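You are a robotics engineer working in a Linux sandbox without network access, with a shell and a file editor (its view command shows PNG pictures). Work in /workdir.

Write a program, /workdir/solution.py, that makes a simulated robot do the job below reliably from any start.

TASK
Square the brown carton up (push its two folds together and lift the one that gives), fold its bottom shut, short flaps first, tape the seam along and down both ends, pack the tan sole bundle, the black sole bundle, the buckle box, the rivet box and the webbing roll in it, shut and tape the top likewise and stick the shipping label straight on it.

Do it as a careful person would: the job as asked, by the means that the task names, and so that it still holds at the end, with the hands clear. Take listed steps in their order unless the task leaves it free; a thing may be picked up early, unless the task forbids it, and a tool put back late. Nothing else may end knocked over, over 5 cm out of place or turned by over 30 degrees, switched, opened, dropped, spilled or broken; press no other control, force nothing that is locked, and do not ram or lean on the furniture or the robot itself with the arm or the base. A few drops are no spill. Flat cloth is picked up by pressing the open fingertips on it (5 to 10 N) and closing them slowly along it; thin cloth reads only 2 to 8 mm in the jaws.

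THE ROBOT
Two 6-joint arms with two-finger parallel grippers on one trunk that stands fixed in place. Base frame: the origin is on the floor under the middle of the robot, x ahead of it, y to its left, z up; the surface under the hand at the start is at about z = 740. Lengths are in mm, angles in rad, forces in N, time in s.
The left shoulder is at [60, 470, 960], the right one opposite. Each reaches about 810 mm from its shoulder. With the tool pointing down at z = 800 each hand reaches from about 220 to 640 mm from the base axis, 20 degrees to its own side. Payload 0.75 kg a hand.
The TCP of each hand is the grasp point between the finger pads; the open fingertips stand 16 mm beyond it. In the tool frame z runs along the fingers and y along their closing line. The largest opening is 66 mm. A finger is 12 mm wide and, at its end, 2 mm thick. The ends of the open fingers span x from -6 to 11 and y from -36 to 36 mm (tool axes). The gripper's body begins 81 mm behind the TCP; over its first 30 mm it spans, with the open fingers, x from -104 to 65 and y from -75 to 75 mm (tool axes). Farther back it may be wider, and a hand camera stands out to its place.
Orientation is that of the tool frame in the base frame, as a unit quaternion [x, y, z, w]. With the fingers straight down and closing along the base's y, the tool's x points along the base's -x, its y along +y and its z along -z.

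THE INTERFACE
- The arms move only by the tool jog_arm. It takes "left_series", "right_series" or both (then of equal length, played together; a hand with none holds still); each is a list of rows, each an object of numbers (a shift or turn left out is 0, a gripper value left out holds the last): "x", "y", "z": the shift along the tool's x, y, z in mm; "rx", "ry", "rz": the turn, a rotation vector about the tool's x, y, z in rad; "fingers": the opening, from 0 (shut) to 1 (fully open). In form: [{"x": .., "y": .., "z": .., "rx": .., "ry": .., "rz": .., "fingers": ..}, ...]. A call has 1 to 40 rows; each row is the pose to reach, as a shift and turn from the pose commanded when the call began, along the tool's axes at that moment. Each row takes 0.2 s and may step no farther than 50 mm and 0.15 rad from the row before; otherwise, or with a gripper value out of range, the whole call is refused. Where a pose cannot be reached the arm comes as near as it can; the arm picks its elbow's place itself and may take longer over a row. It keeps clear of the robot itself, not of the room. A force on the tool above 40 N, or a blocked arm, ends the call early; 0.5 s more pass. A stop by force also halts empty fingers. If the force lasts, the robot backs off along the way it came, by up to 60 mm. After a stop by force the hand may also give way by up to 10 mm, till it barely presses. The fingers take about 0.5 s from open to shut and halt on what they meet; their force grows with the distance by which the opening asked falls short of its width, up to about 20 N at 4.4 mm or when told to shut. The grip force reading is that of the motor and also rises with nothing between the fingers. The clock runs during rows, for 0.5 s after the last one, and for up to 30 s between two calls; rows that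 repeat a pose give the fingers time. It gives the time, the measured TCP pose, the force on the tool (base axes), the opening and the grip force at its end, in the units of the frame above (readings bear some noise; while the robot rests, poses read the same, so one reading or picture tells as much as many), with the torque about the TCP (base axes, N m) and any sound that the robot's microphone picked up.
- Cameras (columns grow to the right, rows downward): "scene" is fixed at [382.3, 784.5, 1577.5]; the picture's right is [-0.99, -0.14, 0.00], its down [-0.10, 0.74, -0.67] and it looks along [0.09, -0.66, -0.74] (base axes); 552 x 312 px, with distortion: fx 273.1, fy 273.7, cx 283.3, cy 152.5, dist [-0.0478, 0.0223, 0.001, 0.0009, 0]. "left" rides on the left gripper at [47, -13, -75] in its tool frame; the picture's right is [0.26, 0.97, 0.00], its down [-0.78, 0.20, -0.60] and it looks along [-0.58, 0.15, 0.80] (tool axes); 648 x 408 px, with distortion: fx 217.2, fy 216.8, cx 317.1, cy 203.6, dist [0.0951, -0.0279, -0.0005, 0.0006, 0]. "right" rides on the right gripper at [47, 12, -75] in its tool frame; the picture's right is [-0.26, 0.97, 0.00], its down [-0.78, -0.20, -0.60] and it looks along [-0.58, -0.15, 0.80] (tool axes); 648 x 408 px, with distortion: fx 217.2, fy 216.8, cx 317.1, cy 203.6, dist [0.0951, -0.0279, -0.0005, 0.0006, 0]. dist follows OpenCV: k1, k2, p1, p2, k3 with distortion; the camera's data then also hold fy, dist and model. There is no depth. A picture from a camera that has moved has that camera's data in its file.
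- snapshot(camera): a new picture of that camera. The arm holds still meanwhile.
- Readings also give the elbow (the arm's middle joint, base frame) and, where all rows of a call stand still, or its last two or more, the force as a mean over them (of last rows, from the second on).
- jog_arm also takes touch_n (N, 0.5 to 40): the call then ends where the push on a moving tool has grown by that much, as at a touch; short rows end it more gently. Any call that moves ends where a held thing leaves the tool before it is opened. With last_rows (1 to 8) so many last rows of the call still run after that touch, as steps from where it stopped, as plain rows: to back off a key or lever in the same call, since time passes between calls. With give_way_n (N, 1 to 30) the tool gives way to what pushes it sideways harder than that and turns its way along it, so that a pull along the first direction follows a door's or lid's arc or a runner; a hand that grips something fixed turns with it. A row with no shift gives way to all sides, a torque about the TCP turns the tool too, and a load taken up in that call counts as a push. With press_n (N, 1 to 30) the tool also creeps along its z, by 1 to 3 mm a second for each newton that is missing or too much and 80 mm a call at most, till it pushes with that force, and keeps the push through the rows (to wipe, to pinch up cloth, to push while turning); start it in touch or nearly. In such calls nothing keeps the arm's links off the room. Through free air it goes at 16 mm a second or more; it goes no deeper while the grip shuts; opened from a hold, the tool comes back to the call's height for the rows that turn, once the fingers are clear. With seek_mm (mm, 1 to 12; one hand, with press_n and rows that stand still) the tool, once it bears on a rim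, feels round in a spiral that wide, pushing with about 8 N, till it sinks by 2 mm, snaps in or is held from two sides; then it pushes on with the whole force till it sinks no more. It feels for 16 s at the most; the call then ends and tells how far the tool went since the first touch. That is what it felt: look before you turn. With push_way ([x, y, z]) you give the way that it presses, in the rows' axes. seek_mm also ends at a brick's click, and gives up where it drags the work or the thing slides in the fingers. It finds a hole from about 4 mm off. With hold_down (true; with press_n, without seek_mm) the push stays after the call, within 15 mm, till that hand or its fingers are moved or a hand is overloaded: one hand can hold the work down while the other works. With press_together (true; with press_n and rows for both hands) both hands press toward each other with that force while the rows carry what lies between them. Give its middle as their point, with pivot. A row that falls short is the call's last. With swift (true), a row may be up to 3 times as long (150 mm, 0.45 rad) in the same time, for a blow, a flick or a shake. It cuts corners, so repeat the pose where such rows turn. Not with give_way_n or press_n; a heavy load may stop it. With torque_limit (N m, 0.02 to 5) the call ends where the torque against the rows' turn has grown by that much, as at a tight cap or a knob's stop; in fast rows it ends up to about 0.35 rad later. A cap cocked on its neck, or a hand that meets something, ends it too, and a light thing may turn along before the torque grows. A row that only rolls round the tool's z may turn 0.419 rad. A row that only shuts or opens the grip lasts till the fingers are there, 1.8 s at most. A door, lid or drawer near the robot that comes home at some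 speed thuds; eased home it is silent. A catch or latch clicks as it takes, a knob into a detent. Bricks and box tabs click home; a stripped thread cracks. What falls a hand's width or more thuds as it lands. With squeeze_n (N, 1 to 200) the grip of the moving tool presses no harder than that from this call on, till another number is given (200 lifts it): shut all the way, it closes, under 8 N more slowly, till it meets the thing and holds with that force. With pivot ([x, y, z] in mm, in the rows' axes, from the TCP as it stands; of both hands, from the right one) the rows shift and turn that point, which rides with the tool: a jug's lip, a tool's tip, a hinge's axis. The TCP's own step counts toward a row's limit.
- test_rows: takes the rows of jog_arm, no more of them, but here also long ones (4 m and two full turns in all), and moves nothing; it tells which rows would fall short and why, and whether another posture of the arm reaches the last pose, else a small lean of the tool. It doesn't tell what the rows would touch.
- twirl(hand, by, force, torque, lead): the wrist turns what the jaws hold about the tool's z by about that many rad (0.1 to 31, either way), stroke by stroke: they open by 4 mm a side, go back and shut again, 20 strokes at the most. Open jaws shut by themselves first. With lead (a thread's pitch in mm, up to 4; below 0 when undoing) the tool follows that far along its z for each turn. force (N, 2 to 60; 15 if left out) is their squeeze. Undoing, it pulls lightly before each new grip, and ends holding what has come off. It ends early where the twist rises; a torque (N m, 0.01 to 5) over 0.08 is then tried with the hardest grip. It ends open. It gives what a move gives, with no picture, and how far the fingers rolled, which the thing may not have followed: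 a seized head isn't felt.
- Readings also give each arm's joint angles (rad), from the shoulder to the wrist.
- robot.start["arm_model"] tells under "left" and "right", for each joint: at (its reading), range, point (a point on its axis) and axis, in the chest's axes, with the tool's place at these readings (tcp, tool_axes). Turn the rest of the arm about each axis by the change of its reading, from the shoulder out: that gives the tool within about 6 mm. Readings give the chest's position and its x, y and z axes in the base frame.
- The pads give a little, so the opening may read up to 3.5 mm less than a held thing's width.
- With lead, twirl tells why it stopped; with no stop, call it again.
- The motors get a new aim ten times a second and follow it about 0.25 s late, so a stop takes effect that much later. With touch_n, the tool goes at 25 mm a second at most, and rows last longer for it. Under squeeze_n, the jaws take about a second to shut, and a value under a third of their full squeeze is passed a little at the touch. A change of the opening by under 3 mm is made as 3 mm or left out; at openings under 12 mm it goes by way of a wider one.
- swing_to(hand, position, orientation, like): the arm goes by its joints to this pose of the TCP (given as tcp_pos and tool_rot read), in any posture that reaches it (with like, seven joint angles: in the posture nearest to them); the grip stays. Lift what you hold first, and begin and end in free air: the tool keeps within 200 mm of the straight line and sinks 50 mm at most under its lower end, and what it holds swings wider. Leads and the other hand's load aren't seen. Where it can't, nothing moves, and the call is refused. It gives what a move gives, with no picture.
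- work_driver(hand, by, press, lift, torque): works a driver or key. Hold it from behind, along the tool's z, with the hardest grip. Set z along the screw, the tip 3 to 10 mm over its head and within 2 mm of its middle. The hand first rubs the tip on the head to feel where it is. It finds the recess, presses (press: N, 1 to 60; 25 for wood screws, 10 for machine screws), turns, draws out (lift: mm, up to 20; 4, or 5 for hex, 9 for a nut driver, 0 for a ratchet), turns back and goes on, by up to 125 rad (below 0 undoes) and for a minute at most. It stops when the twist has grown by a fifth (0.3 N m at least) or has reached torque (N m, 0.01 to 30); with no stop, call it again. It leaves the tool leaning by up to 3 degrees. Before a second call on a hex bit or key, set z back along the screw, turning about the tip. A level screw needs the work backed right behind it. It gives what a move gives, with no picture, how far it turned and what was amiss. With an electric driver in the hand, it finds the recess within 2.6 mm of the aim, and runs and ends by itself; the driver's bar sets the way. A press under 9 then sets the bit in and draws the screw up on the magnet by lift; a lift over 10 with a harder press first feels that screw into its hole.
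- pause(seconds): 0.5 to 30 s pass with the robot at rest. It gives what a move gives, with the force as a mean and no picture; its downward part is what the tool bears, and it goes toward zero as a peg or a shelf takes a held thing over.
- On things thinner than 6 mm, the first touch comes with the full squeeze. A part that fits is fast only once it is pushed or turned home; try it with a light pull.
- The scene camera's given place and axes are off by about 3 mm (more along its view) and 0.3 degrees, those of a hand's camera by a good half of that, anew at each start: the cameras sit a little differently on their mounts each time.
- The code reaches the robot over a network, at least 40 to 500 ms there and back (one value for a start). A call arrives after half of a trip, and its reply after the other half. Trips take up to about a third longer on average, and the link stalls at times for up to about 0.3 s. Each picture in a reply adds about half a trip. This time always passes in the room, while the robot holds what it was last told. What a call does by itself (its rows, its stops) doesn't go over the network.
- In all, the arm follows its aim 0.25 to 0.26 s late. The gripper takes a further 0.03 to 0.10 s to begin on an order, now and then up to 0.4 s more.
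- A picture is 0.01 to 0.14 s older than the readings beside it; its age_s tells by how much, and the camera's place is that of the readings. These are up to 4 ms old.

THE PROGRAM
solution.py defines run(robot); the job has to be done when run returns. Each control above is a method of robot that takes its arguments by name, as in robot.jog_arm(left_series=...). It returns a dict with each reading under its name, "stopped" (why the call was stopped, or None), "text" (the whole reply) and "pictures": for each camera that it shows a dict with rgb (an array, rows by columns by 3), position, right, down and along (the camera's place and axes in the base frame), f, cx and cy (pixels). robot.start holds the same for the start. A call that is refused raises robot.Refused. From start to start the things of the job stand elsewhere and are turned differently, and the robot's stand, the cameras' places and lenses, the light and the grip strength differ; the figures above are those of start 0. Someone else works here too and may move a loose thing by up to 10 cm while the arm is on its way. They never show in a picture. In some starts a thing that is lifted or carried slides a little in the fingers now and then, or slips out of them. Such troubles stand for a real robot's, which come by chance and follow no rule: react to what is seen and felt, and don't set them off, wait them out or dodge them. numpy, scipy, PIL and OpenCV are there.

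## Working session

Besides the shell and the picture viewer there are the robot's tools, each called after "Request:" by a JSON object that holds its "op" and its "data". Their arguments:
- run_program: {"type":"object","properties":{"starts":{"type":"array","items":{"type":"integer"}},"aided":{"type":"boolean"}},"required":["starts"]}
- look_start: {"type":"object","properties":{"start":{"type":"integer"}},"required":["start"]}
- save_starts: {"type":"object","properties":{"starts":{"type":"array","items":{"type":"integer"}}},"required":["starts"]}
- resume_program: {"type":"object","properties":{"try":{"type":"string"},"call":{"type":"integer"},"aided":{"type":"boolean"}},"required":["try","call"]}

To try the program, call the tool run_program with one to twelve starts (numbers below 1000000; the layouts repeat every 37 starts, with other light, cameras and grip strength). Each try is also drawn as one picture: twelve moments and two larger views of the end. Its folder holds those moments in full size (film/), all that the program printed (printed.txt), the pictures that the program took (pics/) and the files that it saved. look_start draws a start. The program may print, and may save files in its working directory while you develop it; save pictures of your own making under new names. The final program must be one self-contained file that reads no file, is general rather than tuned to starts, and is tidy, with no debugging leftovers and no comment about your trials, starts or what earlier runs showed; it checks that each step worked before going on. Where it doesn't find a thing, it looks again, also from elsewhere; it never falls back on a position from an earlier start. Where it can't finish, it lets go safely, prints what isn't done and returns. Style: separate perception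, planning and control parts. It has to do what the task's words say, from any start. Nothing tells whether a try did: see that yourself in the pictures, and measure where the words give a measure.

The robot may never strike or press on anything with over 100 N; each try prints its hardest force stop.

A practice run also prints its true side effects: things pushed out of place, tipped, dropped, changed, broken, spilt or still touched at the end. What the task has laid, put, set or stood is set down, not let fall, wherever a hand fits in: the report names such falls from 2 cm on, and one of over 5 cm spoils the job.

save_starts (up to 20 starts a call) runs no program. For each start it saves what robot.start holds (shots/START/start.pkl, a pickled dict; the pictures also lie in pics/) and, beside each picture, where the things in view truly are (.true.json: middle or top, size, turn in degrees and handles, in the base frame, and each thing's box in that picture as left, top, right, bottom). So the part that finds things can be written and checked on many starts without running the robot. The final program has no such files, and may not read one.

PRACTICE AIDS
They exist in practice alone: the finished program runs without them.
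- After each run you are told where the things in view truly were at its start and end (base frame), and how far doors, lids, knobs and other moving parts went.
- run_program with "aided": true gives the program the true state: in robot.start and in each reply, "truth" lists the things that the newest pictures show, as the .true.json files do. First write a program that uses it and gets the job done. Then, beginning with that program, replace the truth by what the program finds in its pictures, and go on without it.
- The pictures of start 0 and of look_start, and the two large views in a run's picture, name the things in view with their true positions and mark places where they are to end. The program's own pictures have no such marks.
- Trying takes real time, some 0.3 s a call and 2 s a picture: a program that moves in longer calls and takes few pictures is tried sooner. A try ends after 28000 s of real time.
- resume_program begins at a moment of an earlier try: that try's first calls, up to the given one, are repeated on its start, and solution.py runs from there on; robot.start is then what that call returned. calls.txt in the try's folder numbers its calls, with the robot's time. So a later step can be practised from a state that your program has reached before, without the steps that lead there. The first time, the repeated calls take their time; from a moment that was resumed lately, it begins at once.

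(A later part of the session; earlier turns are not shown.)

```bash
cd /workdir && sed -n 420,860p src/job.py
```

```text
    (T, *way_up), way_back = ([lying @ cant @ grip, *lifting_way(bench, name, lying @ cant, grip)] for lying in (bench.places[name], origin))
    rig.go(side, shift(z=30) @ T, speed=60, free=True)
    rig.settle(side)
    rig.go(side, T, speed=60, free=True)
    expect(np.linalg.norm(arm.lag) < 9 and arm.force[2] < 14, f'the fingers have landed on the {name}')
    rig.grip(squeeze, **{side: 0})
    expect(17 < arm.width < (27 if name == 'gun' else 62), f'the fingers have missed the {name}')
    arm.carry(name, inv(grip), way_back)
    bench.taken[name] = origin
    del bench.places[name]
    rig.go(side, way_up, speed=60)


def check_gun(rig):
    """See with the right camera how the gun sits in the left hand, and allow for it if it has slid."""
    arm, views = rig.arms['left'], []
    expect(arm.width > 15, 'the gun has slipped from the fingers')
    for way in ((300, 15, 118), (330, 20, 95)):
        look_from(rig, 'right', place(arm.pose @ arm.held, (-130, 45, 0)), *way)
        views.append(rig.look('right'))
        seen = gun_in_hand(views, arm.pose @ arm.held)
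        if seen is not None and np.all(np.abs((inv(seen) @ arm.pose @ arm.held)[:3, 3]) < (7, 5, 8)):
            return
    expect(seen is not None or rig.again, 'the gun has twisted in the fingers')
    if seen is not None:
        arm.carry('gun', inv(arm.pose) @ seen, [T @ arm.held @ inv(seen) @ arm.pose for T in arm.way_up])


def put_back(rig, side):
    """Lay the gun, or one of the goods, down where it was first taken from."""
    arm = rig.arms[side]
    T, *way_up = arm.way_up
    rig.travel(side, way_up[-1])
    rig.settle(side)
    rig.go(side, [*way_up[:0:-1], shift(z=8) @ T], speed=60)
    rig.go(side, shift(z=-3) @ T, speed=20)
    rig.bench.places[arm.holds] = rig.bench.taken.pop(arm.holds)
    arm.carry()
    rig.go(side, T, rows=2)
    rig.grip(**{side: min(66, arm.width + 24)})
    rig.go(side, shift(z=50) @ T, speed=80)


def put_in(rig):
    """Lower what the right hand holds into the carton until it bears on something, and let it go."""
    bench, arm, name = rig.bench, rig.arms['right'], rig.arms['right'].holds
    above, *way, put = packing_way(bench, name, inv(arm.held))
    rig.travel('right', above)
    rig.settle('right')
    confirm(rig, 'right')
    rig.go('right', way[0], speed=100, free=True)
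    for T in (between(*way, 0.5), way[1], put):
        rig.go('right', T, speed=40)
        if arm.lag[2] > 8:
            break
    expect(arm.width > 15, f'the {name} has slipped from the fingers')
    arm.carry()
    rig.grip(right=min(66, arm.width + 14))
    rig.go('right', [T @ shift(z=-25), above], free=True)


def is_packed(rig, name):
    """Look into the carton for one of the goods, and note it if it is there."""
    bench = rig.bench
    for way in (None, *FROM_ABOVE[:2]):
        if way:
            look_from(rig, 'right', bench.carton.rim[:3, 3], *way)
        if lies_in(rig.look('right'), bench.carton, name):
            bench.packed[name] = inv(bench.carton.rim) @ slot(bench.carton, name)
            return True
    return False


def hold_down(rig, T, force=17.0):
    """Lean on the carton's top with the right fingertips, so that it does not slide."""
    rig.set_down = {'right': [shift(z=8) @ T, shift(z=60) @ T]}
    rig.go('right', shift(z=12) @ T, speed=40)
    rig.go('right', T, speed=30)
    rig.go('right', T, push={'right': (0, 0, -force)})


def lift_off(rig, ways=((0, -30, 50),)):
    """Take the right hand off the carton and on by one of some shifts in the rim's frame."""
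    T, rig.set_down = rig.arms['right'].goal, {}
    rig.go('right', shift(z=8) @ T, speed=40, push=NO_PUSH)
    ends = [shift(*rig.bench.carton.rim[:3, :3] @ way) @ T for way in ways]
    rig.go('right', choose('right', ends, lambda end: [end], [], 0, what='draw back'))


def steady(rig, T):
    """Bring the shut right hand in from the side and hold the carton down with it."""
    rig.travel('right', shift(*rig.bench.carton.rim[:3, :3] @ (0, -30, 50)) @ T, 0)
    hold_down(rig, T)


class Taping:
    """Runs the gun up the right end, along the seam and down the left end while the right hand holds the carton.

    The tape rips audibly as it comes off the roll and snaps as it is cut."""

    WALL, TOP = LENGTH / 2 + CARD + ROLLER, ROLLER + 2.5

    def __init__(self, rig):
        self.rig, self.bench, self.rim = rig, rig.bench, rig.bench.carton.rim

    def at(self, along, height, lean):
        return self.rim @ gun_at(along, height, lean) @ inv(self.rig.arms['left'].held)

    def lag(self):
        """How far the roller is from where it was sent, in the rim's frame."""
        arm = self.rig.arms['left']
        return ((arm.pose - arm.goal) @ arm.held)[:3, 3] @ self.rim[:3, :3]

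    def roll(self, stations, speed, forward=0.0, up=0.0):
        """Take the roller through (along, height, lean) with a push; returns what was heard."""
        self.rig.go('left', [self.at(*station) for station in stations], speed=speed,
                    push={'left': self.rim[:3, :3] @ (forward, 0, up)})
        return self.rig.reply['text']

    def press_on_end(self, along, height, lean, forward, up=0.0):
        """Set the roller on an end wall and go on until tape comes off; returns how far along that was."""
        self.roll([(along, height, lean)], 20)
        for along in along + np.sign(forward) * vec(0, 4, 8):
            if 'rip' in self.roll([(along, height, lean)], 20, forward, up):
                break
        return along

    def shut_flaps(self):
        above, landed, down = holding_shut(self.bench)
        self.rig.travel('right', above, 66)
        self.rig.settle('right')
        confirm(self.rig, 'right')
        self.rig.go('right', landed, speed=40)
        hold_down(self.rig, down)
        expect(self.rig.arms['right'].lag[2] < 6, 'the long flaps do not go down')
        self.bench.carton = self.bench.carton.changed(dict.fromkeys(WALLS, 90.0))

    def up(self):
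        self.rig.travel('left', self.at(-150, -43, 0))
        self.rig.go('left', self.at(-138, -43, 0), speed=40, free=True)
        self.rig.settle('left')
        wall = self.press_on_end(-self.WALL, -43, 0, 9)
        self.roll([(wall, -20, 0)], 30, 9, 2)
        self.roll([(wall, 2, 0)], 30, 6, 2)
        self.roll([(-121, 12, 2), (-112, 18, 4)], 25, 2)
        for along in (-96, -84):
            self.roll([(along, 19, 5)], 30)
            self.roll([(along, self.TOP, 5)], 25, 0, -9)
            self.roll([(-70, self.TOP, 5)], 30, 0, -10)
            if self.lag()[0] > -18:
                return
            self.roll([(-108, 24, 5)], 40)
        raise Trouble('the roller does not get over the edge')

    def along(self):
        passing = [box for along in (-75, -20, 40) for box in boxes_of('gun', self.rim @ gun_at(along, 14, 8))]
        beside = choose('right', steadying(self.bench.carton), lambda T: [T], self.bench.obstacles() + passing, 0, 20, 'hold the carton')
        lift_off(self.rig, ((10, -120, 25), (-15, -120, 20), (-40, -115, 15)))
        steady(self.rig, beside)
        self.roll([(0, self.TOP, 10), (90, self.TOP, 35)], 50, 0, -9)
        self.roll([(108, self.TOP, 60)], 30, 0, -8)

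    def down(self):
        self.roll([(120, 11, 74)], 25, 0, -5)
        for wall in self.WALL + vec(0, 10, 20):
            self.roll([(wall + 8, 6, 77), (wall + 8, -12, 77)], 30)
            if self.lag()[2] < 12:
                break
        wall = self.press_on_end(wall, -12, 77, -10, -2)
        self.roll([(wall, -36, 77)], 15, -10, -2)
        low = -38 - np.clip(self.lag()[2], 0, 12)
        self.roll([(wall, low, 77)], 15, -10, -2)
        self.roll([(wall, low, 50)], 40, -5)
        for lean in (42, 37, 32, 27):
            wall += np.clip(self.lag()[0] + 9, -10, 0)
            if 'snap' in self.roll([(wall + 0.4 * (44 - lean), low - 1, lean)], 25, -6):
                break
        self.roll([(self.WALL + 32, low - 1, lean)], 40)

    def run(self):
        for stage in (self.shut_flaps, self.up, self.along, self.down):
            stage()
        lift_off(self.rig)


def peel_label(rig):
    """Pinch the label's loose end and draw it off its feeder."""
    bench, arm = rig.bench, rig.arms['left']
    seen = None
    if 'label' in bench.places:
        look_from(rig, 'left', bench.places['label'][:3, 3], 190, 70, 180)
        seen = refine([rig.look('left')], 'label', bench.places.pop('label'))
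    if seen is None:
        look_for(rig, 'label')
    bench.feeder = E = bench.places.setdefault('label', seen)
    rig.travel('left', E @ LABEL_GRIP @ shift(z=-45), 24)
    rig.settle('left')
    rig.go('left', E @ LABEL_GRIP, speed=40, free=True)
    rig.settle('left')
    rig.grip(left=0)
    arm.carry('label', inv(LABEL_GRIP) @ shift(-44) @ ry(24) @ shift(44))
    del bench.places['label']
    rig.go('left', [E @ shift(back, 0, up) @ LABEL_GRIP for back, up in ((-15, 4), (-35, 12), (-55, 30), (-70, 55), (-70, 100))],
           speed=30)


def lay_label(rig):
    """Set the hanging label's free end on the carton's top, lay the rest down after it and slip the fingers out."""
    carton, arm = rig.bench.carton, rig.arms['left']
    rig.travel('left', label_at(carton, -25, 115, 20))
    rig.go('left', label_at(carton, -25, 100, 20), free=True)
    rig.settle('left')
    confirm(rig, 'right')
    rig.go('left', [label_at(carton, *station) for station in ((-25, 78, 20), (-37, 60, 20), (-48, 38, 20), (-54, 22, 22), (-56, 12, 24))],
           speed=30)
    arm.carry()
    rig.go('left', label_at(carton, -56, 17, 24), fingers=14, rows=4)
    rig.go('left', label_at(carton, -76, 17, 24), speed=20)
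    rig.go('left', label_at(carton, -100, 30, 24), speed=30)


def wipe_label(rig, label, force=5.0):
    """Stroke the label down with the shut fingertips, from its middle towards its ends, while the carton is held."""
    lanes = [[(0, across), (way * 52, across)] for across in (0, 15, -15, 30, -30) for way in (1, -1)]

    def pose(pointing, spot, off=0.0):
        return touching(pointing, place(label, (*spot, 0)), vec(0, 0, -1), off)

    beside = choose('right', steadying(rig.bench.carton), lambda T: [T], rig.bench.obstacles(), 0, 20, 'hold the carton')
    pointing = choose('left', pointings((0, 15, 30)), lambda pointing: [pose(pointing, lane[1], 12) for lane in lanes[-4:]],
                      rig.bench.obstacles() + hand_boxes(beside, 16), 0, what='wipe the label')
    make_way(rig, 'left', beside)
    steady(rig, beside)
    rig.travel('left', pose(pointing, (0, 0), 25), 0)
    rig.go('left', pose(pointing, (0, 0)), speed=30)
    rig.go('left', pose(pointing, (0, 0)), push={'left': (0, 0, -force)})
    rig.go('left', [pose(pointing, spot) for lane in lanes for spot in (*lane, lane[0])], speed=70)
    rig.go('left', pose(pointing, lanes[-1][0], 30), speed=60, push=NO_PUSH)
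    lift_off(rig)


# ======================================================================
# The job.  Each step begins with a look, so that it can be taken up again after trouble.
# ======================================================================

def square_up(rig):
    bench = rig.bench
    tube = inspect(rig) if rig.again else bench.carton
    if isinstance(tube, Tube) and tube.shear < 40:
        for _ in range(4):
            goal = opening_place(bench, tube)
            if tube.shear > 8 or tube.near(goal, 18, 8) and hook_room(bench, tube) > min(5, hook_room(bench, goal) - 4):
                break
            shift_flat(rig, goal)
            tube = inspect(rig)
        open_tube(rig)
        expect(inspect(rig).shear > 35, 'the tube has fallen flat again')
    if isinstance(bench.carton, Tube):
        stand_carton(rig, folding_place(bench, Carton(0, 0, 0, 80)))
        expect(not isinstance(inspect(rig), Tube), 'the carton has not been stood up')


def put_in_place(rig, spot, suits=lambda carton: True):
    """See to it that the open carton stands at a place."""
    for _ in range(2):
        if not (inspect(rig).near(spot, 12, 6) and suits(rig.bench.carton)):
            stand_carton(rig, spot)


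def longs_folded(carton):
    """Whether the long flaps lean in far enough to keep the short ones down."""
    least, most = sorted(carton.flaps[name] for name in LONG)
    return least > 10 and most > 28


def take_to_taping(rig):
    """See to it that the long flaps are folded and the carton stands where the gun can follow its seam."""
    for last in (False, False, True):
        carton = inspect(rig)
        goal = taping_place(rig.bench, carton)
        if longs_folded(carton) and carton.near(goal, 25, 8) and gun_reaches(carton):
            return
        expect(not last, 'the long flaps do not stay folded')
        fold_long_flaps(rig, goal)


def fold_shut(rig):
    bench = rig.bench
    if max(inspect(rig).flaps[name] for name in LONG) < 25 and not bench.packed:
        put_in_place(rig, folding_place(bench, bench.carton))
    for name in SHORT:
        flaps = inspect(rig).flaps
        if flaps[name] < 50:
            if rig.again or not all(-14 < flaps[long] < (3 if bench.packed else 9) for long in LONG):
                bend(rig, (20, -15), -4, 4, width=54)
                if inspect(rig).legs:
                    put_in_place(rig, folding_place(bench, bench.carton))
            rig.again = False
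            fold_short_flap(rig, name)
            expect(inspect(rig).flaps[name] > 50, f'the {name} short flap has sprung back')
    take_to_taping(rig)


def bare_spots(rig):
    """How many places along the seam and down its ends show no tape, and how many show some."""
    carton = inspect(rig)
    contrasts = tape_contrasts(rig.bench.views, carton)
    return np.sum(contrasts < 0.09), np.sum(contrasts > 0.2)


def is_shut(rig):
    return min(inspect(rig).flaps[name] for name in LONG) > 75 and bare_spots(rig)[1] > 1


def tape_seam(rig):
    bench = rig.bench
    for _ in range(2):
        if not is_shut(rig):
            bench.carton = bench.carton.changed({name: min(bench.carton.flaps[name], 52) for name in LONG})
            take_to_taping(rig)
            if min(inspect(rig).flaps[name] for name in LONG) < 47:
                bend(rig, (92,), 51, 7, (35, -35))
            expect(gun_reaches(inspect(rig)), 'the carton has turned out of reach of the gun')
        elif not bare_spots(rig)[0]:
            return
        if not rig.arms['left'].holds:
            pick_up(rig, 'left', 'gun', lambda: (np.eye(4), GUN_GRIP), 46, 200)
        check_gun(rig)
        Taping(rig).run()
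        put_back(rig, 'left')
    expect(is_shut(rig), 'the tape does not hold the seam')
    if bare_spots(rig)[0]:
        print('Not done: the tape seems to leave a part of a seam bare')


def turn_over(rig):
    carton = inspect(rig)
    if carton.legs:
        spot = packing_place(rig.bench)
        flip(rig, [spot] + [free_place(rig.bench, spot, (x, -45, yaw)) for yaw in (90, 102, 114) for x in (380, 420)])
        expect(not inspect(rig).legs, 'the carton has not been turned over')


def open_wide(rig):
    put_in_place(rig, packing_place(rig.bench), partial(packing_room, rig.bench))
    if max(inspect(rig).flaps[name] for name in LONG) > -32:
        bend(rig, (-80,), -41, 6, width=36)
        expect(max(inspect(rig).flaps[name] for name in LONG) < -28, 'the long flaps have sprung back')


def pack(rig, name):
    bench = rig.bench

    def choose_grip():
        return packing_grip(bench, name, bench.carton)[0]

    if rig.again:
        inspect(rig)
    if name in bench.places and not choose_grip():
        open_wide(rig)
    rig.travel('left', home('left'))
    if not rig.arms['right'].holds:
        if name in bench.taken and name not in bench.places and is_packed(rig, name):
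            return
        pick_up(rig, 'right', name, choose_grip, 66, 12)
    put_in(rig)
    expect(is_packed(rig, name), f'the {name} is not to be seen in the carton')


def label_on_top(rig):
    """The label's pose on the carton's top, or None."""
    carton = inspect(rig)
    return refine(rig.bench.views, 'label', carton.rim @ shift(-5, LABEL_ACROSS - 2, CARD / 2), (16, 10, 6, 3))


def stick_label(rig):
    label = label_on_top(rig)
    if label is None:
        if not rig.arms['left'].holds:
            peel_label(rig)
        lay_label(rig)
        label = label_on_top(rig)
    expect(label is not None, 'the label is not on the carton')
    wipe_label(rig, label)
    label = label_on_top(rig)
    if label is None or abs(wrap(heading(label) - rig.bench.carton.yaw, 180)) > 6:
        print('Not done: the label does not seem to be straight')


def clear_hands(rig):
    for side in SIDE:
        rig.travel(side, home(side))


def recover(rig):
    """After trouble: set down what the hands hold, but for the label, and draw them back."""
    way_down, rig.set_down = rig.set_down, {}
    with suppress(Trouble):
        if len(way_down) < 2:
            rig.move(**{side: arm.goal for side, arm in rig.arms.items()}, push={side: (0, 0, 0) for side in SIDE if side not in way_down})
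        if way_down:
            rig.move(**way_down, speed=60, push=NO_PUSH if len(way_down) == 1 else None)
    for side, arm in reversed(rig.arms.items()):
        with suppress(Trouble):
            if arm.holds not in (None, 'label'):
                rig.wait(1.5)
                if arm.width > 12:
                    put_back(rig, side)
                    continue
                arm.carry()
            if not arm.holds:
                release(rig, side, opening=min(66, arm.width + 16))


STEPS = [('finding the things', survey), ('squaring the carton up', square_up), ('folding the bottom shut', fold_shut),
         ('taping the bottom', tape_seam), ('turning the carton over', turn_over), ('opening the top wide', open_wide),
         *[(f'packing the {name}', partial(pack, name=name)) for name in GOODS],
         ('shutting the top', fold_shut), ('taping the top', tape_seam), ('sticking the label on', stick_label)]


def carry_out(rig, step, tries=4):
    for attempt in range(tries):
        try:
            rig.again = attempt > 0
            step(rig)
            return True
        except Trouble as trouble:
            print(f'Trouble: {trouble}')
            recover(rig)
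    return False


def run(robot):
    rig = Rig(robot)
    for done, (_, step) in enumerate(STEPS):
        if not carry_out(rig, step):
            print('Not done:', ', '.join(what for what, _ in STEPS[done:]))
            break
    if rig.bench:
        carry_out(rig, clear_hands)
```

```bash
cd /workdir && cat src/control.py
```

```text
# ======================================================================
# Control: soft arms made to follow poses
# ======================================================================

FRICTION_BAND = vec(0.005, 0.010, 0.008, 0.003, 0.0023, 0.005)
SAG = np.array([[0, 0, 0, 0], [0.0165, 0.010, 0.0024, 0], [0, 0.0098, 0.0022, 0],
                [0, 0, 0.009, 0], [0, 0, 0.005, 0], [0, 0, 0, 0]])
COMPLIANCE = vec(0.0105, 0.0035, 0.003, 0.022, 0.0125, 0.012)
LOADS = {'gun': (4.0, (-130, 45, 0)), 'label': (0.0, (0, 0, 0))}
ROW_TIME, ROW_SHIFT, ROW_TURN, LONGEST_SHIFT, LONGEST_TURN = 0.2, 32.0, 0.10, 46.0, 0.14


def in_steps(ways, step, turn, least=1, about=TIP):
    """Equally long lists of poses, filled in alike so that no step is longer than given."""
    filled = {side: way[:1] for side, way in ways.items()}
    for k in range(len(next(iter(ways.values()))) - 1):
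        gaps = np.array([as_six(inv(way[k]) @ way[k + 1]) for way in ways.values()])
        count = max(least, int(np.ceil(max(np.linalg.norm(gaps[:, :3], axis=1).max() / step,
                                           np.linalg.norm(gaps[:, 3:], axis=1).max() / turn))))
        for side, way in ways.items():
            filled[side] += [between(way[k], way[k + 1], i / count, about) for i in range(1, count + 1)]
    return filled


def row(change, fingers):
    values = dict(zip(('x', 'y', 'z', 'rx', 'ry', 'rz'), as_six(change).tolist()))
    return values if fingers is None else {**values, 'fingers': float(np.clip(fingers / 66.0, 0, 1))}


class Arm:
    """One arm: turns wanted tool poses into commands that allow for sag and joint friction."""

    def __init__(self, side, reading):
        self.side = side
        self.offset = np.zeros(6)
        self.bias = np.zeros(6)
        self.way = np.zeros(6)
        self.push = np.zeros(3)
        self.goal = None
        self.carry()
        self.read(reading)
        self.rejoin()

    def read(self, reading):
        self.q = np.delete(reading[self.side + '_joint angles'], 2)
        self.force = np.array(reading[self.side + '_wrist_force'])
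        self.width = reading[self.side + '_grip_width']

    def sag(self, q):
        """How far the joints yield to gravity, to the load and to the push that the hand is to give."""
        axes, points, links = joint_axes(self.side, q)
        torque = (np.cross(axes, place(links[3], self.push_at) - points) @ self.push
                  + np.cross(axes, place(links[3], self.weight_at) - points)[:, 2] * self.weight) / 1000
        return (SAG * gravity_levers(self.side, q)).sum(1) - COMPLIANCE * torque

    @property
    def pose(self):
        """Where the tool is believed to be."""
        return forward(self.side, self.q + self.offset)

    @property
    def lag(self):
        """How far the fingertips are from where they were sent."""
        return tip_of(self.pose) - tip_of(self.goal)

    def boxes(self):
        """Boxes round the arm and what it holds."""
        return (hand_boxes(self.pose, self.width) + limb_solids(self.side, self.q)[:2]
                + [place(self.pose, box) for box in self.load])

    def carry(self, name=None, held=np.eye(4), way_up=()):
        """Tell what the hand has taken, that thing's pose in the tool's frame, and the hand's way up from where it belongs."""
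        self.holds, self.held, self.way_up = name, held, way_up
        self.resting = way_up[-1] if name == 'gun' else home(self.side)
        self.weight, middle = LOADS.get(name, (1.5 * bool(name), (0, 0, 18)))
        self.weight_at, self.push_at = place(held, middle), held[:3, 3] if name == 'gun' else vec(0, 0, TIP)

    @property
    def load(self):
        return boxes_of(self.holds, self.held) if self.holds else []

    def rejoin(self, command=None):
        """Take the present place as the goal, as after a stop."""
        self.goal, self.q_goal = self.pose, self.q.copy()
        self.command = forward(self.side, self.aim(self.q)) if command is None else command
        self.push = np.zeros(3)

    def aim(self, q):
        """The joint command that brings the readings to q."""
        return q - self.sag(q) + FRICTION_BAND * self.way + self.bias

    def postures(self, poses):
        """The joint readings to aim for along a list of poses."""
        q, found = self.q_goal + self.offset, []
        for T in poses:
            after = nearest_posture(self.side, T, q)
            if after is None or joint_margin(after) < 0.03 or np.abs(after - q).max() > 0.9:
                raise Trouble(f'the {self.side} arm cannot reach {np.round(T[:3, 3])}')
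            q = after
            found.append(q - self.offset)
        return found

    def commands(self, poses, pushes):
        """The poses to command, beginning with the present command, for the hand to pass through these."""
        found = [self.command]
        for T, q, self.push in zip(poses, self.postures(poses), pushes):
            self.way = np.clip(self.way + (q - self.q_goal) / 0.0015, -1, 1)
            self.goal, self.q_goal, self.command = T, q, forward(self.side, self.aim(q))
            found.append(self.command)
        return found

    def correct(self, offset, base):
        """From now on take the joints to stand this much beyond their readings, and the shoulder to be at `base`."""
        self.command = base @ inv(STANDS[self.side]) @ self.command
        self.offset, STANDS[self.side] = offset, base
        self.goal = forward(self.side, self.q_goal + offset)

    def learn(self, gain):
        """Fold the error left after a move through free air into later commands."""
        self.bias += gain * np.clip(self.q_goal - self.q, -0.05, 0.05) * (np.abs(self.way) == 1)
        self.q_goal = self.q.copy()


class Rig:
    """Both arms and the cameras."""

    def __init__(self, robot):
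        self.robot = robot
        self.arms = {side: Arm(side, robot.start) for side in SIDE}
        self.eyes = Eyes(self.arms)
        self.reply = robot.start
        self.bench = None
        self.set_down, self.again = {}, False

    def take(self, reply):
        self.reply = reply
        for arm in self.arms.values():
            arm.read(reply)

    def look(self, camera):
        return self.eyes.view(camera, self.robot.snapshot(camera=camera)['pictures'][camera])

    def calibrate(self, views, things, reaches):
        """Fit the errors of the arms and cameras to views of some things; returns the poses of those."""
        things = self.eyes.calibrate(views, things, reaches)
        for side, arm in self.arms.items():
            error = self.eyes.errors[side]
            arm.correct(np.radians(error[Eyes.JOINTS]), stand(side, error[Eyes.STAND]))
        return things

    def play(self, tracks, fingers=None, push=None, **options):
        """Run equally long lists of poses, one row each.

        `push` gives, for a hand, the force that it is to exert by the last row, or one for each row."""
        fingers = fingers if isinstance(fingers, dict) else dict.fromkeys(tracks, fingers)
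        for side, track in tracks.items():
            self.arms[side].postures(track)
        ways = {}
        for side, track in tracks.items():
            arm = self.arms[side]
            wanted = np.array((push or {}).get(side, arm.push), float)
            ways[side] = arm.commands(track, wanted if wanted.ndim == 2 else np.linspace(arm.push, wanted, len(track) + 1)[1:])
        ways = in_steps(ways, LONGEST_SHIFT, LONGEST_TURN, about=0)
        for first in range(0, len(next(iter(ways.values()))) - 1, 40):
            series = {side + '_series': [row(inv(way[first]) @ T, fingers.get(side)) for T in way[first + 1:first + 41]]
                      for side, way in ways.items()}
            try:
                self.take(self.robot.jog_arm(**series, **options))
            except self.robot.Refused as refusal:
                for side, way in ways.items():
                    self.arms[side].rejoin(way[first])
                raise Trouble(f'a move was refused: {refusal}')
            stopped = self.reply['stopped'] or ('short of its goal' if 'out of reach' in self.reply['text'] else None)
            if stopped:
                for side in tracks:
                    arm = self.arms[side]
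                    arm.rejoin(forward(side, arm.q) if 'now the measured one' in self.reply['text'] else None)
                raise Trouble(f'a move was stopped: {stopped}')

    def move(self, left=None, right=None, speed=160.0, free=False, fingers=None, rows=1, push=None, **options):
        """Go through waypoints with one hand or both in step; `free` says that nothing is touched at the end."""
        ways = {side: way if isinstance(way, list) else [way]
                for side, way in (('left', left), ('right', right)) if way is not None}
        count = max(len(way) for way in ways.values())
        ways = {side: [self.arms[side].goal] + way + way[-1:] * (count - len(way)) for side, way in ways.items()}
        step = min(ROW_SHIFT, speed * ROW_TIME)
        change = max([np.linalg.norm(force - self.arms[side].push) for side, force in (push or {}).items()], default=0)
        ways = in_steps(ways, step, min(ROW_TURN, step / 100), max(rows, int(change / count / 3) + 1))
        self.play({side: way[1:] for side, way in ways.items()}, fingers, push, **options)
        for side in ways if free else ():
            self.arms[side].learn(0.7)

    def go(self, side, way, **options):
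        self.move(**{side: way}, **options)

    def travel(self, side, T, fingers=None):
        """Go round all that is known to a pose in free air."""
        arm, other = self.arms[side], self.arms[OTHER[side]]
        widths = arm.width, arm.width if fingers is None else fingers
        shapes = [thinned(np.concatenate([hand_points(np.eye(4), width)] + [skin(box, 12.0) for box in arm.load]), 12.0)
                  for width in widths]
        out, rest = route(side, arm.q_goal + arm.offset, posture(side, T), shapes, self.bench.obstacles() + other.boxes(), arm.resting)
        if abs(widths[0] - widths[1]) > 4 and len(out) > 2:
            self.follow(side, out)
            self.follow(side, rest, fingers)
        else:
            self.follow(side, out + rest[1:], fingers)
        arm.learn(0.7)

    def follow(self, side, way, fingers=None):
        """Pass through postures at an even pace."""
        poses = [forward(side, q) for q in way]
        steps = np.array([as_six(inv(A) @ B) for A, B in zip(poses, poses[1:])])
        rows = np.r_[0, np.cumsum(np.maximum(np.linalg.norm(steps[:, :3], axis=1) / ROW_SHIFT,
                                             np.linalg.norm(steps[:, 3:], axis=1) / ROW_TURN))]
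        times = np.linspace(0, rows[-1], int(rows[-1]) + 2)[1:]
        track = [forward(side, q) for q in np.column_stack([np.interp(times, rows, joint) for joint in np.transpose(way)])]
        self.play({side: track}, fingers, {side: np.zeros((len(track), 3))})

    def settle(self, *sides):
        """Work off the remaining error of hands that hang free."""
        for _ in range(3):
            late = [side for side in sides if np.linalg.norm(self.arms[side].lag) > 1.5]
            if not late:
                break
            self.move(**{side: self.arms[side].goal for side in late}, free=True)

    def rehearse(self, starts, ends, tolerance=1.0, speed=25.0):
        """Repeat a short approach through free air, correcting it each time, until it ends at the right height."""
        for _ in range(5):
            self.move(**{side: [starts[side], ends[side]] for side in ends}, speed=speed)
            if all(abs(self.arms[side].lag[2]) < tolerance for side in ends):
                break
            for side in ends:
                self.arms[side].learn(0.9)

    def wait(self, seconds):
        self.take(self.robot.pause(seconds=seconds))

    def grip(self, squeeze=200.0, **widths):
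        """Open or shut hands and wait until the fingers have come to rest."""
        for _ in range(4):
            before = {side: self.arms[side].width for side in widths}
            self.take(self.robot.jog_arm(**{side + '_series': [row(np.eye(4), width)] * 2 for side, width in widths.items()},
                                         squeeze_n=squeeze))
            if all(min(abs(self.arms[side].width - value) for value in (before[side], widths[side] or -9)) < 1.5 for side in widths):
                break
```

```bash
cd /workdir && sed -n 1,330p src/plan.py
```

```text
# ======================================================================
# Planning: clearances and hand poses
# ======================================================================

def skin(solid, spacing):
    """Points on the edges and diagonals of a convex solid."""
    pairs = [(a, b) for a in range(len(solid)) for b in range(a)]
    return np.concatenate([np.linspace(solid[a], solid[b], int(np.linalg.norm(solid[a] - solid[b]) / spacing) + 2)
                           for a, b in pairs])


FINGER_SKIN = thinned(skin(finger_solids(np.eye(4), 0)[0], 4.0), 5.0)
BODY_SKIN = thinned(np.concatenate([skin(solid, 9.0) for solid in hand_solids(np.eye(4), 0)[2:]]), 10.0)


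def hand_points(T, width, tips=0.0):
    """Points all over a hand, leaving out the last `tips` mm of the fingers."""
    finger = FINGER_SKIN[FINGER_SKIN[:, 2] <= TIP - tips] + vec(0, width / 2, 0)
    return place(T, np.concatenate([finger, finger * vec(1, -1, 1), BODY_SKIN]))


def gap(points, boxes, enough=60.0):
    """The least distance from some points to some boxes, up to `enough`; below zero inside."""
    low, high, least = points.min(axis=0) - enough, points.max(axis=0) + enough, enough
    for box in boxes:
        if np.all(box.max(axis=0) > low) and np.all(box.min(axis=0) < high):
            edges = box[[4, 2, 1]] - box[0]
            size = np.sqrt((edges ** 2).sum(axis=1))
            beyond = np.abs((edges / size[:, None]) @ (points - box.mean(axis=0)).T) - size[:, None] / 2
            least = min(least, (np.sqrt((np.maximum(beyond, 0) ** 2).sum(axis=0)) + np.minimum(beyond.max(axis=0), 0)).min())
    return least


def hand_boxes(T, width):
    """Boxes that enclose a hand."""
    return hand_solids(T, width)[2:] + [block(T, (-12, -width / 2 - 10, -15), (16, width / 2 + 10, TIP)),
                                        block(T, (-16, -width / 2 - 28, -80), (30, width / 2 + 28, -15))]


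def ease(side, poses, obstacles, width, tips=0.0, beat=0.0):
    """How comfortably an arm takes these poses in turn: 1 with room to spare, below 0 not at all.

    `obstacles` is a list of boxes, or one such list for each pose.  The search ends once it cannot beat `beat`."""
    least, q = 1.0, None
    for T in poses:
        found = inverse(side, T)
        if not found:
            return -np.inf
        q = found[0] if q is None else q + wrap(found[0] - q, 2 * np.pi)
        stretch = np.linalg.norm(T[:3, 3] - HAND * T[:3, 2] - shoulder(side))
        least = min(least, (REACH - stretch) / 20, joint_margin(q) / 0.25 - 0.2, q[4] / 0.25 - 0.3)
    for k, T in enumerate(poses):
        if least > beat:
            boxes = obstacles[k] if obstacles and isinstance(obstacles[0], list) else obstacles
            least = min(least, gap(hand_points(T, width, tips), boxes, 12) / 12)
    return least


def best_of(side, options, poses_of, obstacles, width, tips=0.0):
    """The first option whose poses are comfortable, or else the most comfortable one, and its comfort."""
    best, most = None, 0.0
    for option in options:
        comfort = ease(side, poses_of(option), obstacles, width, tips, most)
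        if comfort > most:
            best, most = option, comfort
        if most >= 1:
            break
    return best, most


def choose(side, options, poses_of, obstacles, width, tips=0.0, what='do that'):
    best, _ = best_of(side, options, poses_of, obstacles, width, tips)
    expect(best is not None, f'the {side} hand has no room to {what}')
    return best


def choose_hand(options, poses_of, obstacles, width, what):
    """The hand that is more comfortable with one of its options, and that option."""
    found = {side: best_of(side, options[side], poses_of, obstacles, width) for side in options}
    side = max(found, key=lambda side: found[side][1])
    expect(found[side][0] is not None, f'neither hand has room to {what}')
    return side, found[side][0]


def best_pair(shares, poses_of, obstacles, widths, tips=0.0):
    """An option for each hand such that they also keep clear of each other, and their comfort.

    Each of `shares` gives both hands a list of options; `obstacles` is a list of boxes for each pose."""
    best, most = None, 0.0
    for options, first in ((options, first) for options in shares for first in SIDE):
        one, comfort = best_of(first, options[first], poses_of, obstacles, widths[first], tips)
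        if comfort > most:
            both = [boxes + hand_boxes(T, widths[first] + 16) for boxes, T in zip(obstacles, poses_of(one))]
            two, other = best_of(OTHER[first], options[OTHER[first]], poses_of, both, widths[OTHER[first]], tips)
            if min(comfort, other) > most:
                best, most = {first: one, OTHER[first]: two}, min(comfort, other)
        if most >= 0.9:
            break
    return best, most


def choose_both(shares, poses_of, obstacles, widths, tips=0.0, what='do that'):
    best, _ = best_pair(shares, poses_of, obstacles, widths, tips)
    expect(best is not None, f'the hands have no room to {what}')
    return best


FOREARM_SKIN = thinned(skin(block(np.eye(4), (-32, -48, 0), (32, 48, FOREARM + 30)), 20.0), 25.0)


def home(side):
    """A pose high above the hand's own board, out of the other one's way."""
    return tool((330, 380 * SIDE[side], 1050), (0.1, 0, -1), (-1, 0, 0))


def straight(side, q, T):
    """Joint angles that take the hand straight from q to a pose, or None."""
    start, way = forward(side, q), [q]
    count = int(np.linalg.norm(T[:3, 3] - start[:3, 3]) / 15) + 1
    for k in range(1, count + 1):
        after = nearest_posture(side, between(start, T, k / count), way[-1])
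        if after is None or joint_margin(after) < 0.05 or np.abs(after - way[-1]).max() > 0.4:
            return None
        way.append(after)
    return way


# Straight ways out of a tight place: back along the fingers, up, and towards the shoulder.
EXITS = ((0, 0, 0), (0, 45, 0), (45, 0, 0), (0, 100, 0), (100, 0, 0), (50, 100, 0), (0, 70, 70), (0, 170, 0), (0, 170, 90),
         (0, 20, 110), (0, 260, 60))


def route(side, start, end, shapes, obstacles, resting, room=24.0, swerves=(0,)):
    """Joint angles along a clear way between two postures: a straight way out, and the rest.

    `shapes` are the points that ride with the tool at the start and at the end; a detour leads past the pose `resting`."""
    def clearance(q, shape):
        _, fore, _, hand = chain(side, q)
        return min(gap(place(hand, shape), obstacles, room), gap(place(fore, FOREARM_SKIN), obstacles, room))

    def exits(q, shape):
        T, least = forward(side, q), min(clearance(q, shape), 12) - 3
        inward = unit((shoulder(side) - T[:3, 3]) * (1, 1, 0))
        ways = [straight(side, q, shift(*(place(rz(swerve), inward) * near + vec(0, 0, up))) @ T @ shift(z=-back))
                for back, up, near in EXITS for swerve in (swerves if near else (0,))]
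        ways = [(way, clearance(way[-1], either)) for way in ways if way and all(clearance(q, shape) >= least for q in way[::2])]
        return [(way, margin) for way, margin in ways if margin >= least]

    def sweep(a, b):
        return np.abs(a - b) @ vec(450, 450, 400, 150, 220, 90)

    def clear(a, b, at_a, at_b):
        length = sweep(a, b)
        shares = np.linspace(0, 1, int(length / 25) + 2)
        return all(clearance(a + (b - a) * s, either) >= min(room, at_a + 0.1 * s * length, at_b + 0.1 * (1 - s) * length) - 3
                   for s in shares[np.argsort(np.arange(len(shares)) % 4, kind='stable')])

    def cost(plan):
        out, via, back, at_a, at_b = plan
        stops = [start, out[-1], *via, back[-1], end]
        return sum(map(sweep, stops, stops[1:])) + 25 * (2 * room - at_a - at_b)

    if clearance(end, shapes[1]) < 0:
        raise Trouble(f'the {side} hand has no room at {np.round(forward(side, end)[:3, 3])}')
    either = thinned(np.concatenate(shapes), 12.0)
    vias = [[]] + [inverse(side, T)[:1] for T in (resting, shift(-40, -SIDE[side] * 130, 90) @ resting)]
    outs, backs, tried = exits(start, shapes[0]), exits(end, shapes[1]), {}
    plans = [(out, via, back, at_a, at_b) for out, at_a in outs for back, at_b in backs for via in vias]
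    for out, via, back, at_a, at_b in sorted(plans, key=cost):
        stops, margins = [out[-1], *via, back[-1]], [at_a, *[room] * len(via), at_b]
        for leg in zip(stops, stops[1:], margins, margins[1:]):
            key = np.r_[leg[0], leg[1]].tobytes()
            tried[key] = tried[key] if key in tried else clear(*leg)
            if not tried[key]:
                break
        else:
            across = [q for a, b in zip(stops, stops[1:]) for q in np.linspace(a, b, int(sweep(a, b) / 15) + 2)[1:]]
            return out, out[-1:] + across + back[-2::-1]
    if len(swerves) == 1:
        return route(side, start, end, shapes, obstacles, resting, 16.0, (0, 45, -45, 90, -90))
    raise Trouble(f'the {side} hand finds no clear way to {np.round(forward(side, end)[:3, 3])}')


def leaning(side, x, y, z, tilt, towards, yaw):
    """A pose of the left hand, or its mirror image for the right one; at yaw 0 the camera is on the robot's side."""
    s = SIDE[side]
    return tool((x, s * y, z), (sin(tilt) * cos(towards), s * sin(tilt) * sin(towards), -cos(tilt)), (-cos(yaw), -s * sin(yaw), 0))


def lookout(side, target, distance, elevation, azimuth, obstacles, load=()):
    """A pose whose camera sees a target over the fingers from about that way; the azimuth is mirrored for the right hand."""
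    s = SIDE[side]
    sight = inv(tool((47, -13 * s, -75), (-0.32, 0.08 * s, 1), (1, 0, 0), 0))
    options = [tool(target + distance * way, -way, -vec(cos(roll), s * sin(roll), 0), 0) @ sight
               for up, aside in ((0, 0), (0, 20), (0, -20), (12, 0), (12, 40), (-12, 20), (12, -40), (25, 60), (-25, 60))
               for way in [vec(cos(elevation + up) * cos(azimuth + aside), s * cos(elevation + up) * sin(azimuth + aside),
                               sin(elevation + up))]
               for roll in (0, 45, -45, 90, -90, 135, -135)]
    options = [T for T in options if not load or gap(place(T, np.concatenate([skin(box, 30.0) for box in load])), obstacles) > 25]
    return choose(side, options, lambda T: [T, T @ shift(z=25)], obstacles, 66, what='look from')


DOWN = tool((0, 0, 0), (0, 0, -1), (-1, 0, 0))


def pointings(tilts):
    """Ways to point the fingers down, the more upright ones first, as poses with the fingertips at the origin."""
    return [rz(towards) @ ry(-tilt) @ rz(roll) @ DOWN
            for tilt in tilts for towards in range(0, 360, 30) for roll in range(0, 360, 45)]


def touching(pointing, point, normal, off=0.0, finger=0.0):
    """A pointing, moved so that the fingertip at the tool's y = `finger` stands `off` before a point of a surface.

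    The normal points into the surface."""
    corners = place(pointing, [(x, finger + y, TIP) for x in (-6, 11) for y in ((0, 2 * np.sign(finger)) if finger else (-2, 2))])
    depth = corners @ normal
    leading = np.average(corners, axis=0, weights=np.exp(depth / 2))
    return shift(*(point - leading - normal * (depth.max() - leading @ normal + off))) @ pointing


def pressing(carton, name, angle, pointing, way=1, along=0.0, radius=60.0, off=0.0, width=0.0):
    """A hand that pushes on a flap's outer face (way 1) or inner face (-1), and the direction of that push.

    A shut hand pushes with its fingertips, an open one straddles the flap and pushes with one pad."""
    F, T = carton.crease(name) @ ry(angle), rz(carton.yaw) @ pointing
    normal, point = way * F[:3, 0], place(F, (-way * CARD / 2, along, radius))
    if not width:
        return touching(T, point, normal, off), normal
    sign = way * np.sign(T[:3, 1] @ carton.crease(name)[:3, 0])
    T, facing = touching(T, point, normal, 0, -sign * width / 2), sign * T[:3, 1]
    past_edge = (place(T, (0, -sign * width / 2, TIP)) - point - (FLAP - radius) * F[:3, 2]) @ facing
    return shift(*(-facing * max(past_edge, 0) - normal * off)) @ T, normal


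def astride(tilts=(30, 45, 15), rolls=(0, 15, -15, 30, -30)):
    """Pointings that close across the seam and lean along it."""
    return [rx(roll) @ ry(way * tilt) @ tool((0, 0, 0), (0, 0, -1), (camera, 0, 0))
            for roll in rolls for tilt in tilts for way in (1, -1) for camera in (1, -1)]


DIAGONAL = np.degrees(np.arctan2(WIDTH + 2 * CARD, LENGTH + 2 * CARD))


def straddle(side, shear, tilt, camera, swivel, off=0.0):
    """An open hand with a pad on either side of an upright corner, in a frame whose x runs along the carton's diagonal."""
    corner = (LENGTH / 2 + CARD + WIDTH / 2 * cos(shear), WIDTH / 2 + CARD, 0)
    wall = 2 * (DIAGONAL + swivel)
    return (rz(90 + 90 * SIDE[side] - DIAGONAL) @ shift(*np.negative(corner)) @ rz(DIAGONAL + swivel)
            @ shift(33 * sin(wall) - off - max(11 * camera * sin(tilt), -6 * camera * sin(tilt)), 33 * cos(wall))
            @ ry(tilt) @ tool((0, 0, 0), (1, 0, 0), (0, 0, camera)))


def flipping(carton, stage, option, off=0.0):
    """A hand on its corner while the carton's diagonal has a pose and the carton is rolled about it."""
    (diagonal, roll), (side, way, camera, tilts, swivel) = stage, option
    return diagonal @ rx(way * roll) @ straddle(side, carton.shear, np.interp(roll, (0, 180), tilts), camera, swivel, off)


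def plan_flip(bench, carton, goal):
    """The stages of turning the carton over, an option for each hand, and their comfort."""
    start = carton.rim @ shift(z=-63) @ rz(DIAGONAL)
    end = level(goal.x, goal.y, goal.yaw - DIAGONAL, TABLE_Z + 63 + CARD / 2)
    high = [level(*A[:2, 3], heading(A), 935) for A in (start, end)]
    stages = ([(between(start, high[0], share, 0), 0) for share in (0, 0.5)]
              + [(between(*high, k ** 2 / 36, 0), 30 * k) for k in range(7)]
              + [(between(high[1], end, share, 0), 180) for share in (0.25, 0.5, 1)])
    body = [place(inv(start), plate) for plate in carton.solids()]
    shares = [{side: [(side, way, camera, tilts, swivel) for swivel in (0, -8, 8) for camera in (1, -1)
                      for tilts in ((25, -35), (15, -40), (35, -40), (35, -30))] for side in SIDE} for way in (1, -1)]
    obstacles = [bench.obstacles('carton') + [place(A @ rx(roll), plate) for plate in body] * (roll % 180 == 0)
                 for A, roll in stages]
    return stages, *best_pair(shares, lambda option: [flipping(carton, stage, option, 18) for stage in stages], obstacles,
                              dict.fromkeys(SIDE, 66))


def hook(side, point, tilt, swivel=0.0, lean=0.0, width=66.0):
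    """In the carton's frame: the hand whose outer finger lays its pad's edge against the fold on that side."""
    s = SIDE[side]
    T = rx(-s * lean) @ rz(s * swivel) @ tool((0, 0, 0), (0, -s * sin(tilt), -cos(tilt)), (-1, 0, 0))
    return shift(*point) @ T @ shift(y=-s * width / 2)


def edge_hook(side, flat, turn, along, lean, off=0.0):
    """A hook on one of the flat carton's edges: a fold at turn 0, the flaps' ends at 90."""
    T = ry(lean) @ hook(side, (0, 0, 0), 11)
    lowest = place(T, [(x, SIDE[side] * 33, TIP) for x in (-6, 11)])[:, 2].min()
    half = FLAT_SIZE[turn % 180 == 0] / 2
    height = 7 if turn % 180 == 0 and SIDE[side] * cos(turn) < 0 else 2.5
    return flat.frame @ shift(y=-WIDTH / 2) @ rz(turn) @ shift(along, SIDE[side] * (half + off), height - lowest) @ T


def opening_stage(C, shear, heights, slide, back_off=-1.5):
    """Both hooks for a tube opened to `shear`, slid to the right by `slide` times its shrinking, and the diagonal."""
    y = -slide * WIDTH * (1 - cos(shear))
    swivel, lean = np.interp(shear, (10, 16), (0, -90)), np.interp(shear, (12, 40, 90), (0, 5, 50))
    left = hook('left', (-10, y + LENGTH / 2 + CARD * sin(shear) - 6 * sin(swivel) * cos(lean) + back_off,
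                         heights[0] + 4 * sin(lean)), 15, swivel, lean)
    right = hook('right', (-10, y - LENGTH / 2 - WIDTH * cos(shear) - back_off,
                           heights[1] + WIDTH * (sin(shear) - sin(2)) - np.interp(shear, (20, 70), (0, 10))),
                 np.interp(shear, (20, 70), (15, 25)))
    return C @ left, C @ right, C[:3, :3] @ unit((0, LENGTH + WIDTH * cos(shear), -WIDTH * sin(shear)))


def notch(C, shear, lean):
    """The right hook in the fold that it has lifted; it may lean along that fold to reach further."""
    lean = np.interp(shear, (82, 100), (0, lean))
    return (C @ shift(-10, -LENGTH / 2 - WIDTH * cos(shear), CARD + WIDTH * sin(shear) + 7 * sin(lean)) @ ry(-lean)
            @ hook('right', (0, 0, 0), np.interp(shear, (96, 134), (20, 35))))


def towards_end(carton, name, end):
    """The sign of the way along a flap's crease that leads to the named wall."""
    return np.sign(place(inv(carton.crease(name)), carton.crease(end)[:3, 3])[1])


def flap_grips(carton, name, end, along, radius, tilts):
    """Poses, in a long flap's own frame, that pinch it towards one end and lean that way."""
    way = towards_end(carton, name, end)
    return [tool((0, way * along, radius), (0, -way * sin(tilt), -cos(tilt)), (0, way * camera, 0))
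            for tilt in tilts for camera in (1, -1)]


def on_flap(carton, name, grip, angle=None):
    """The hand's pose for a grip on a flap that stands at an angle, or as it is."""
    return carton.crease(name) @ ry(carton.flaps[name] if angle is None else angle) @ grip
```

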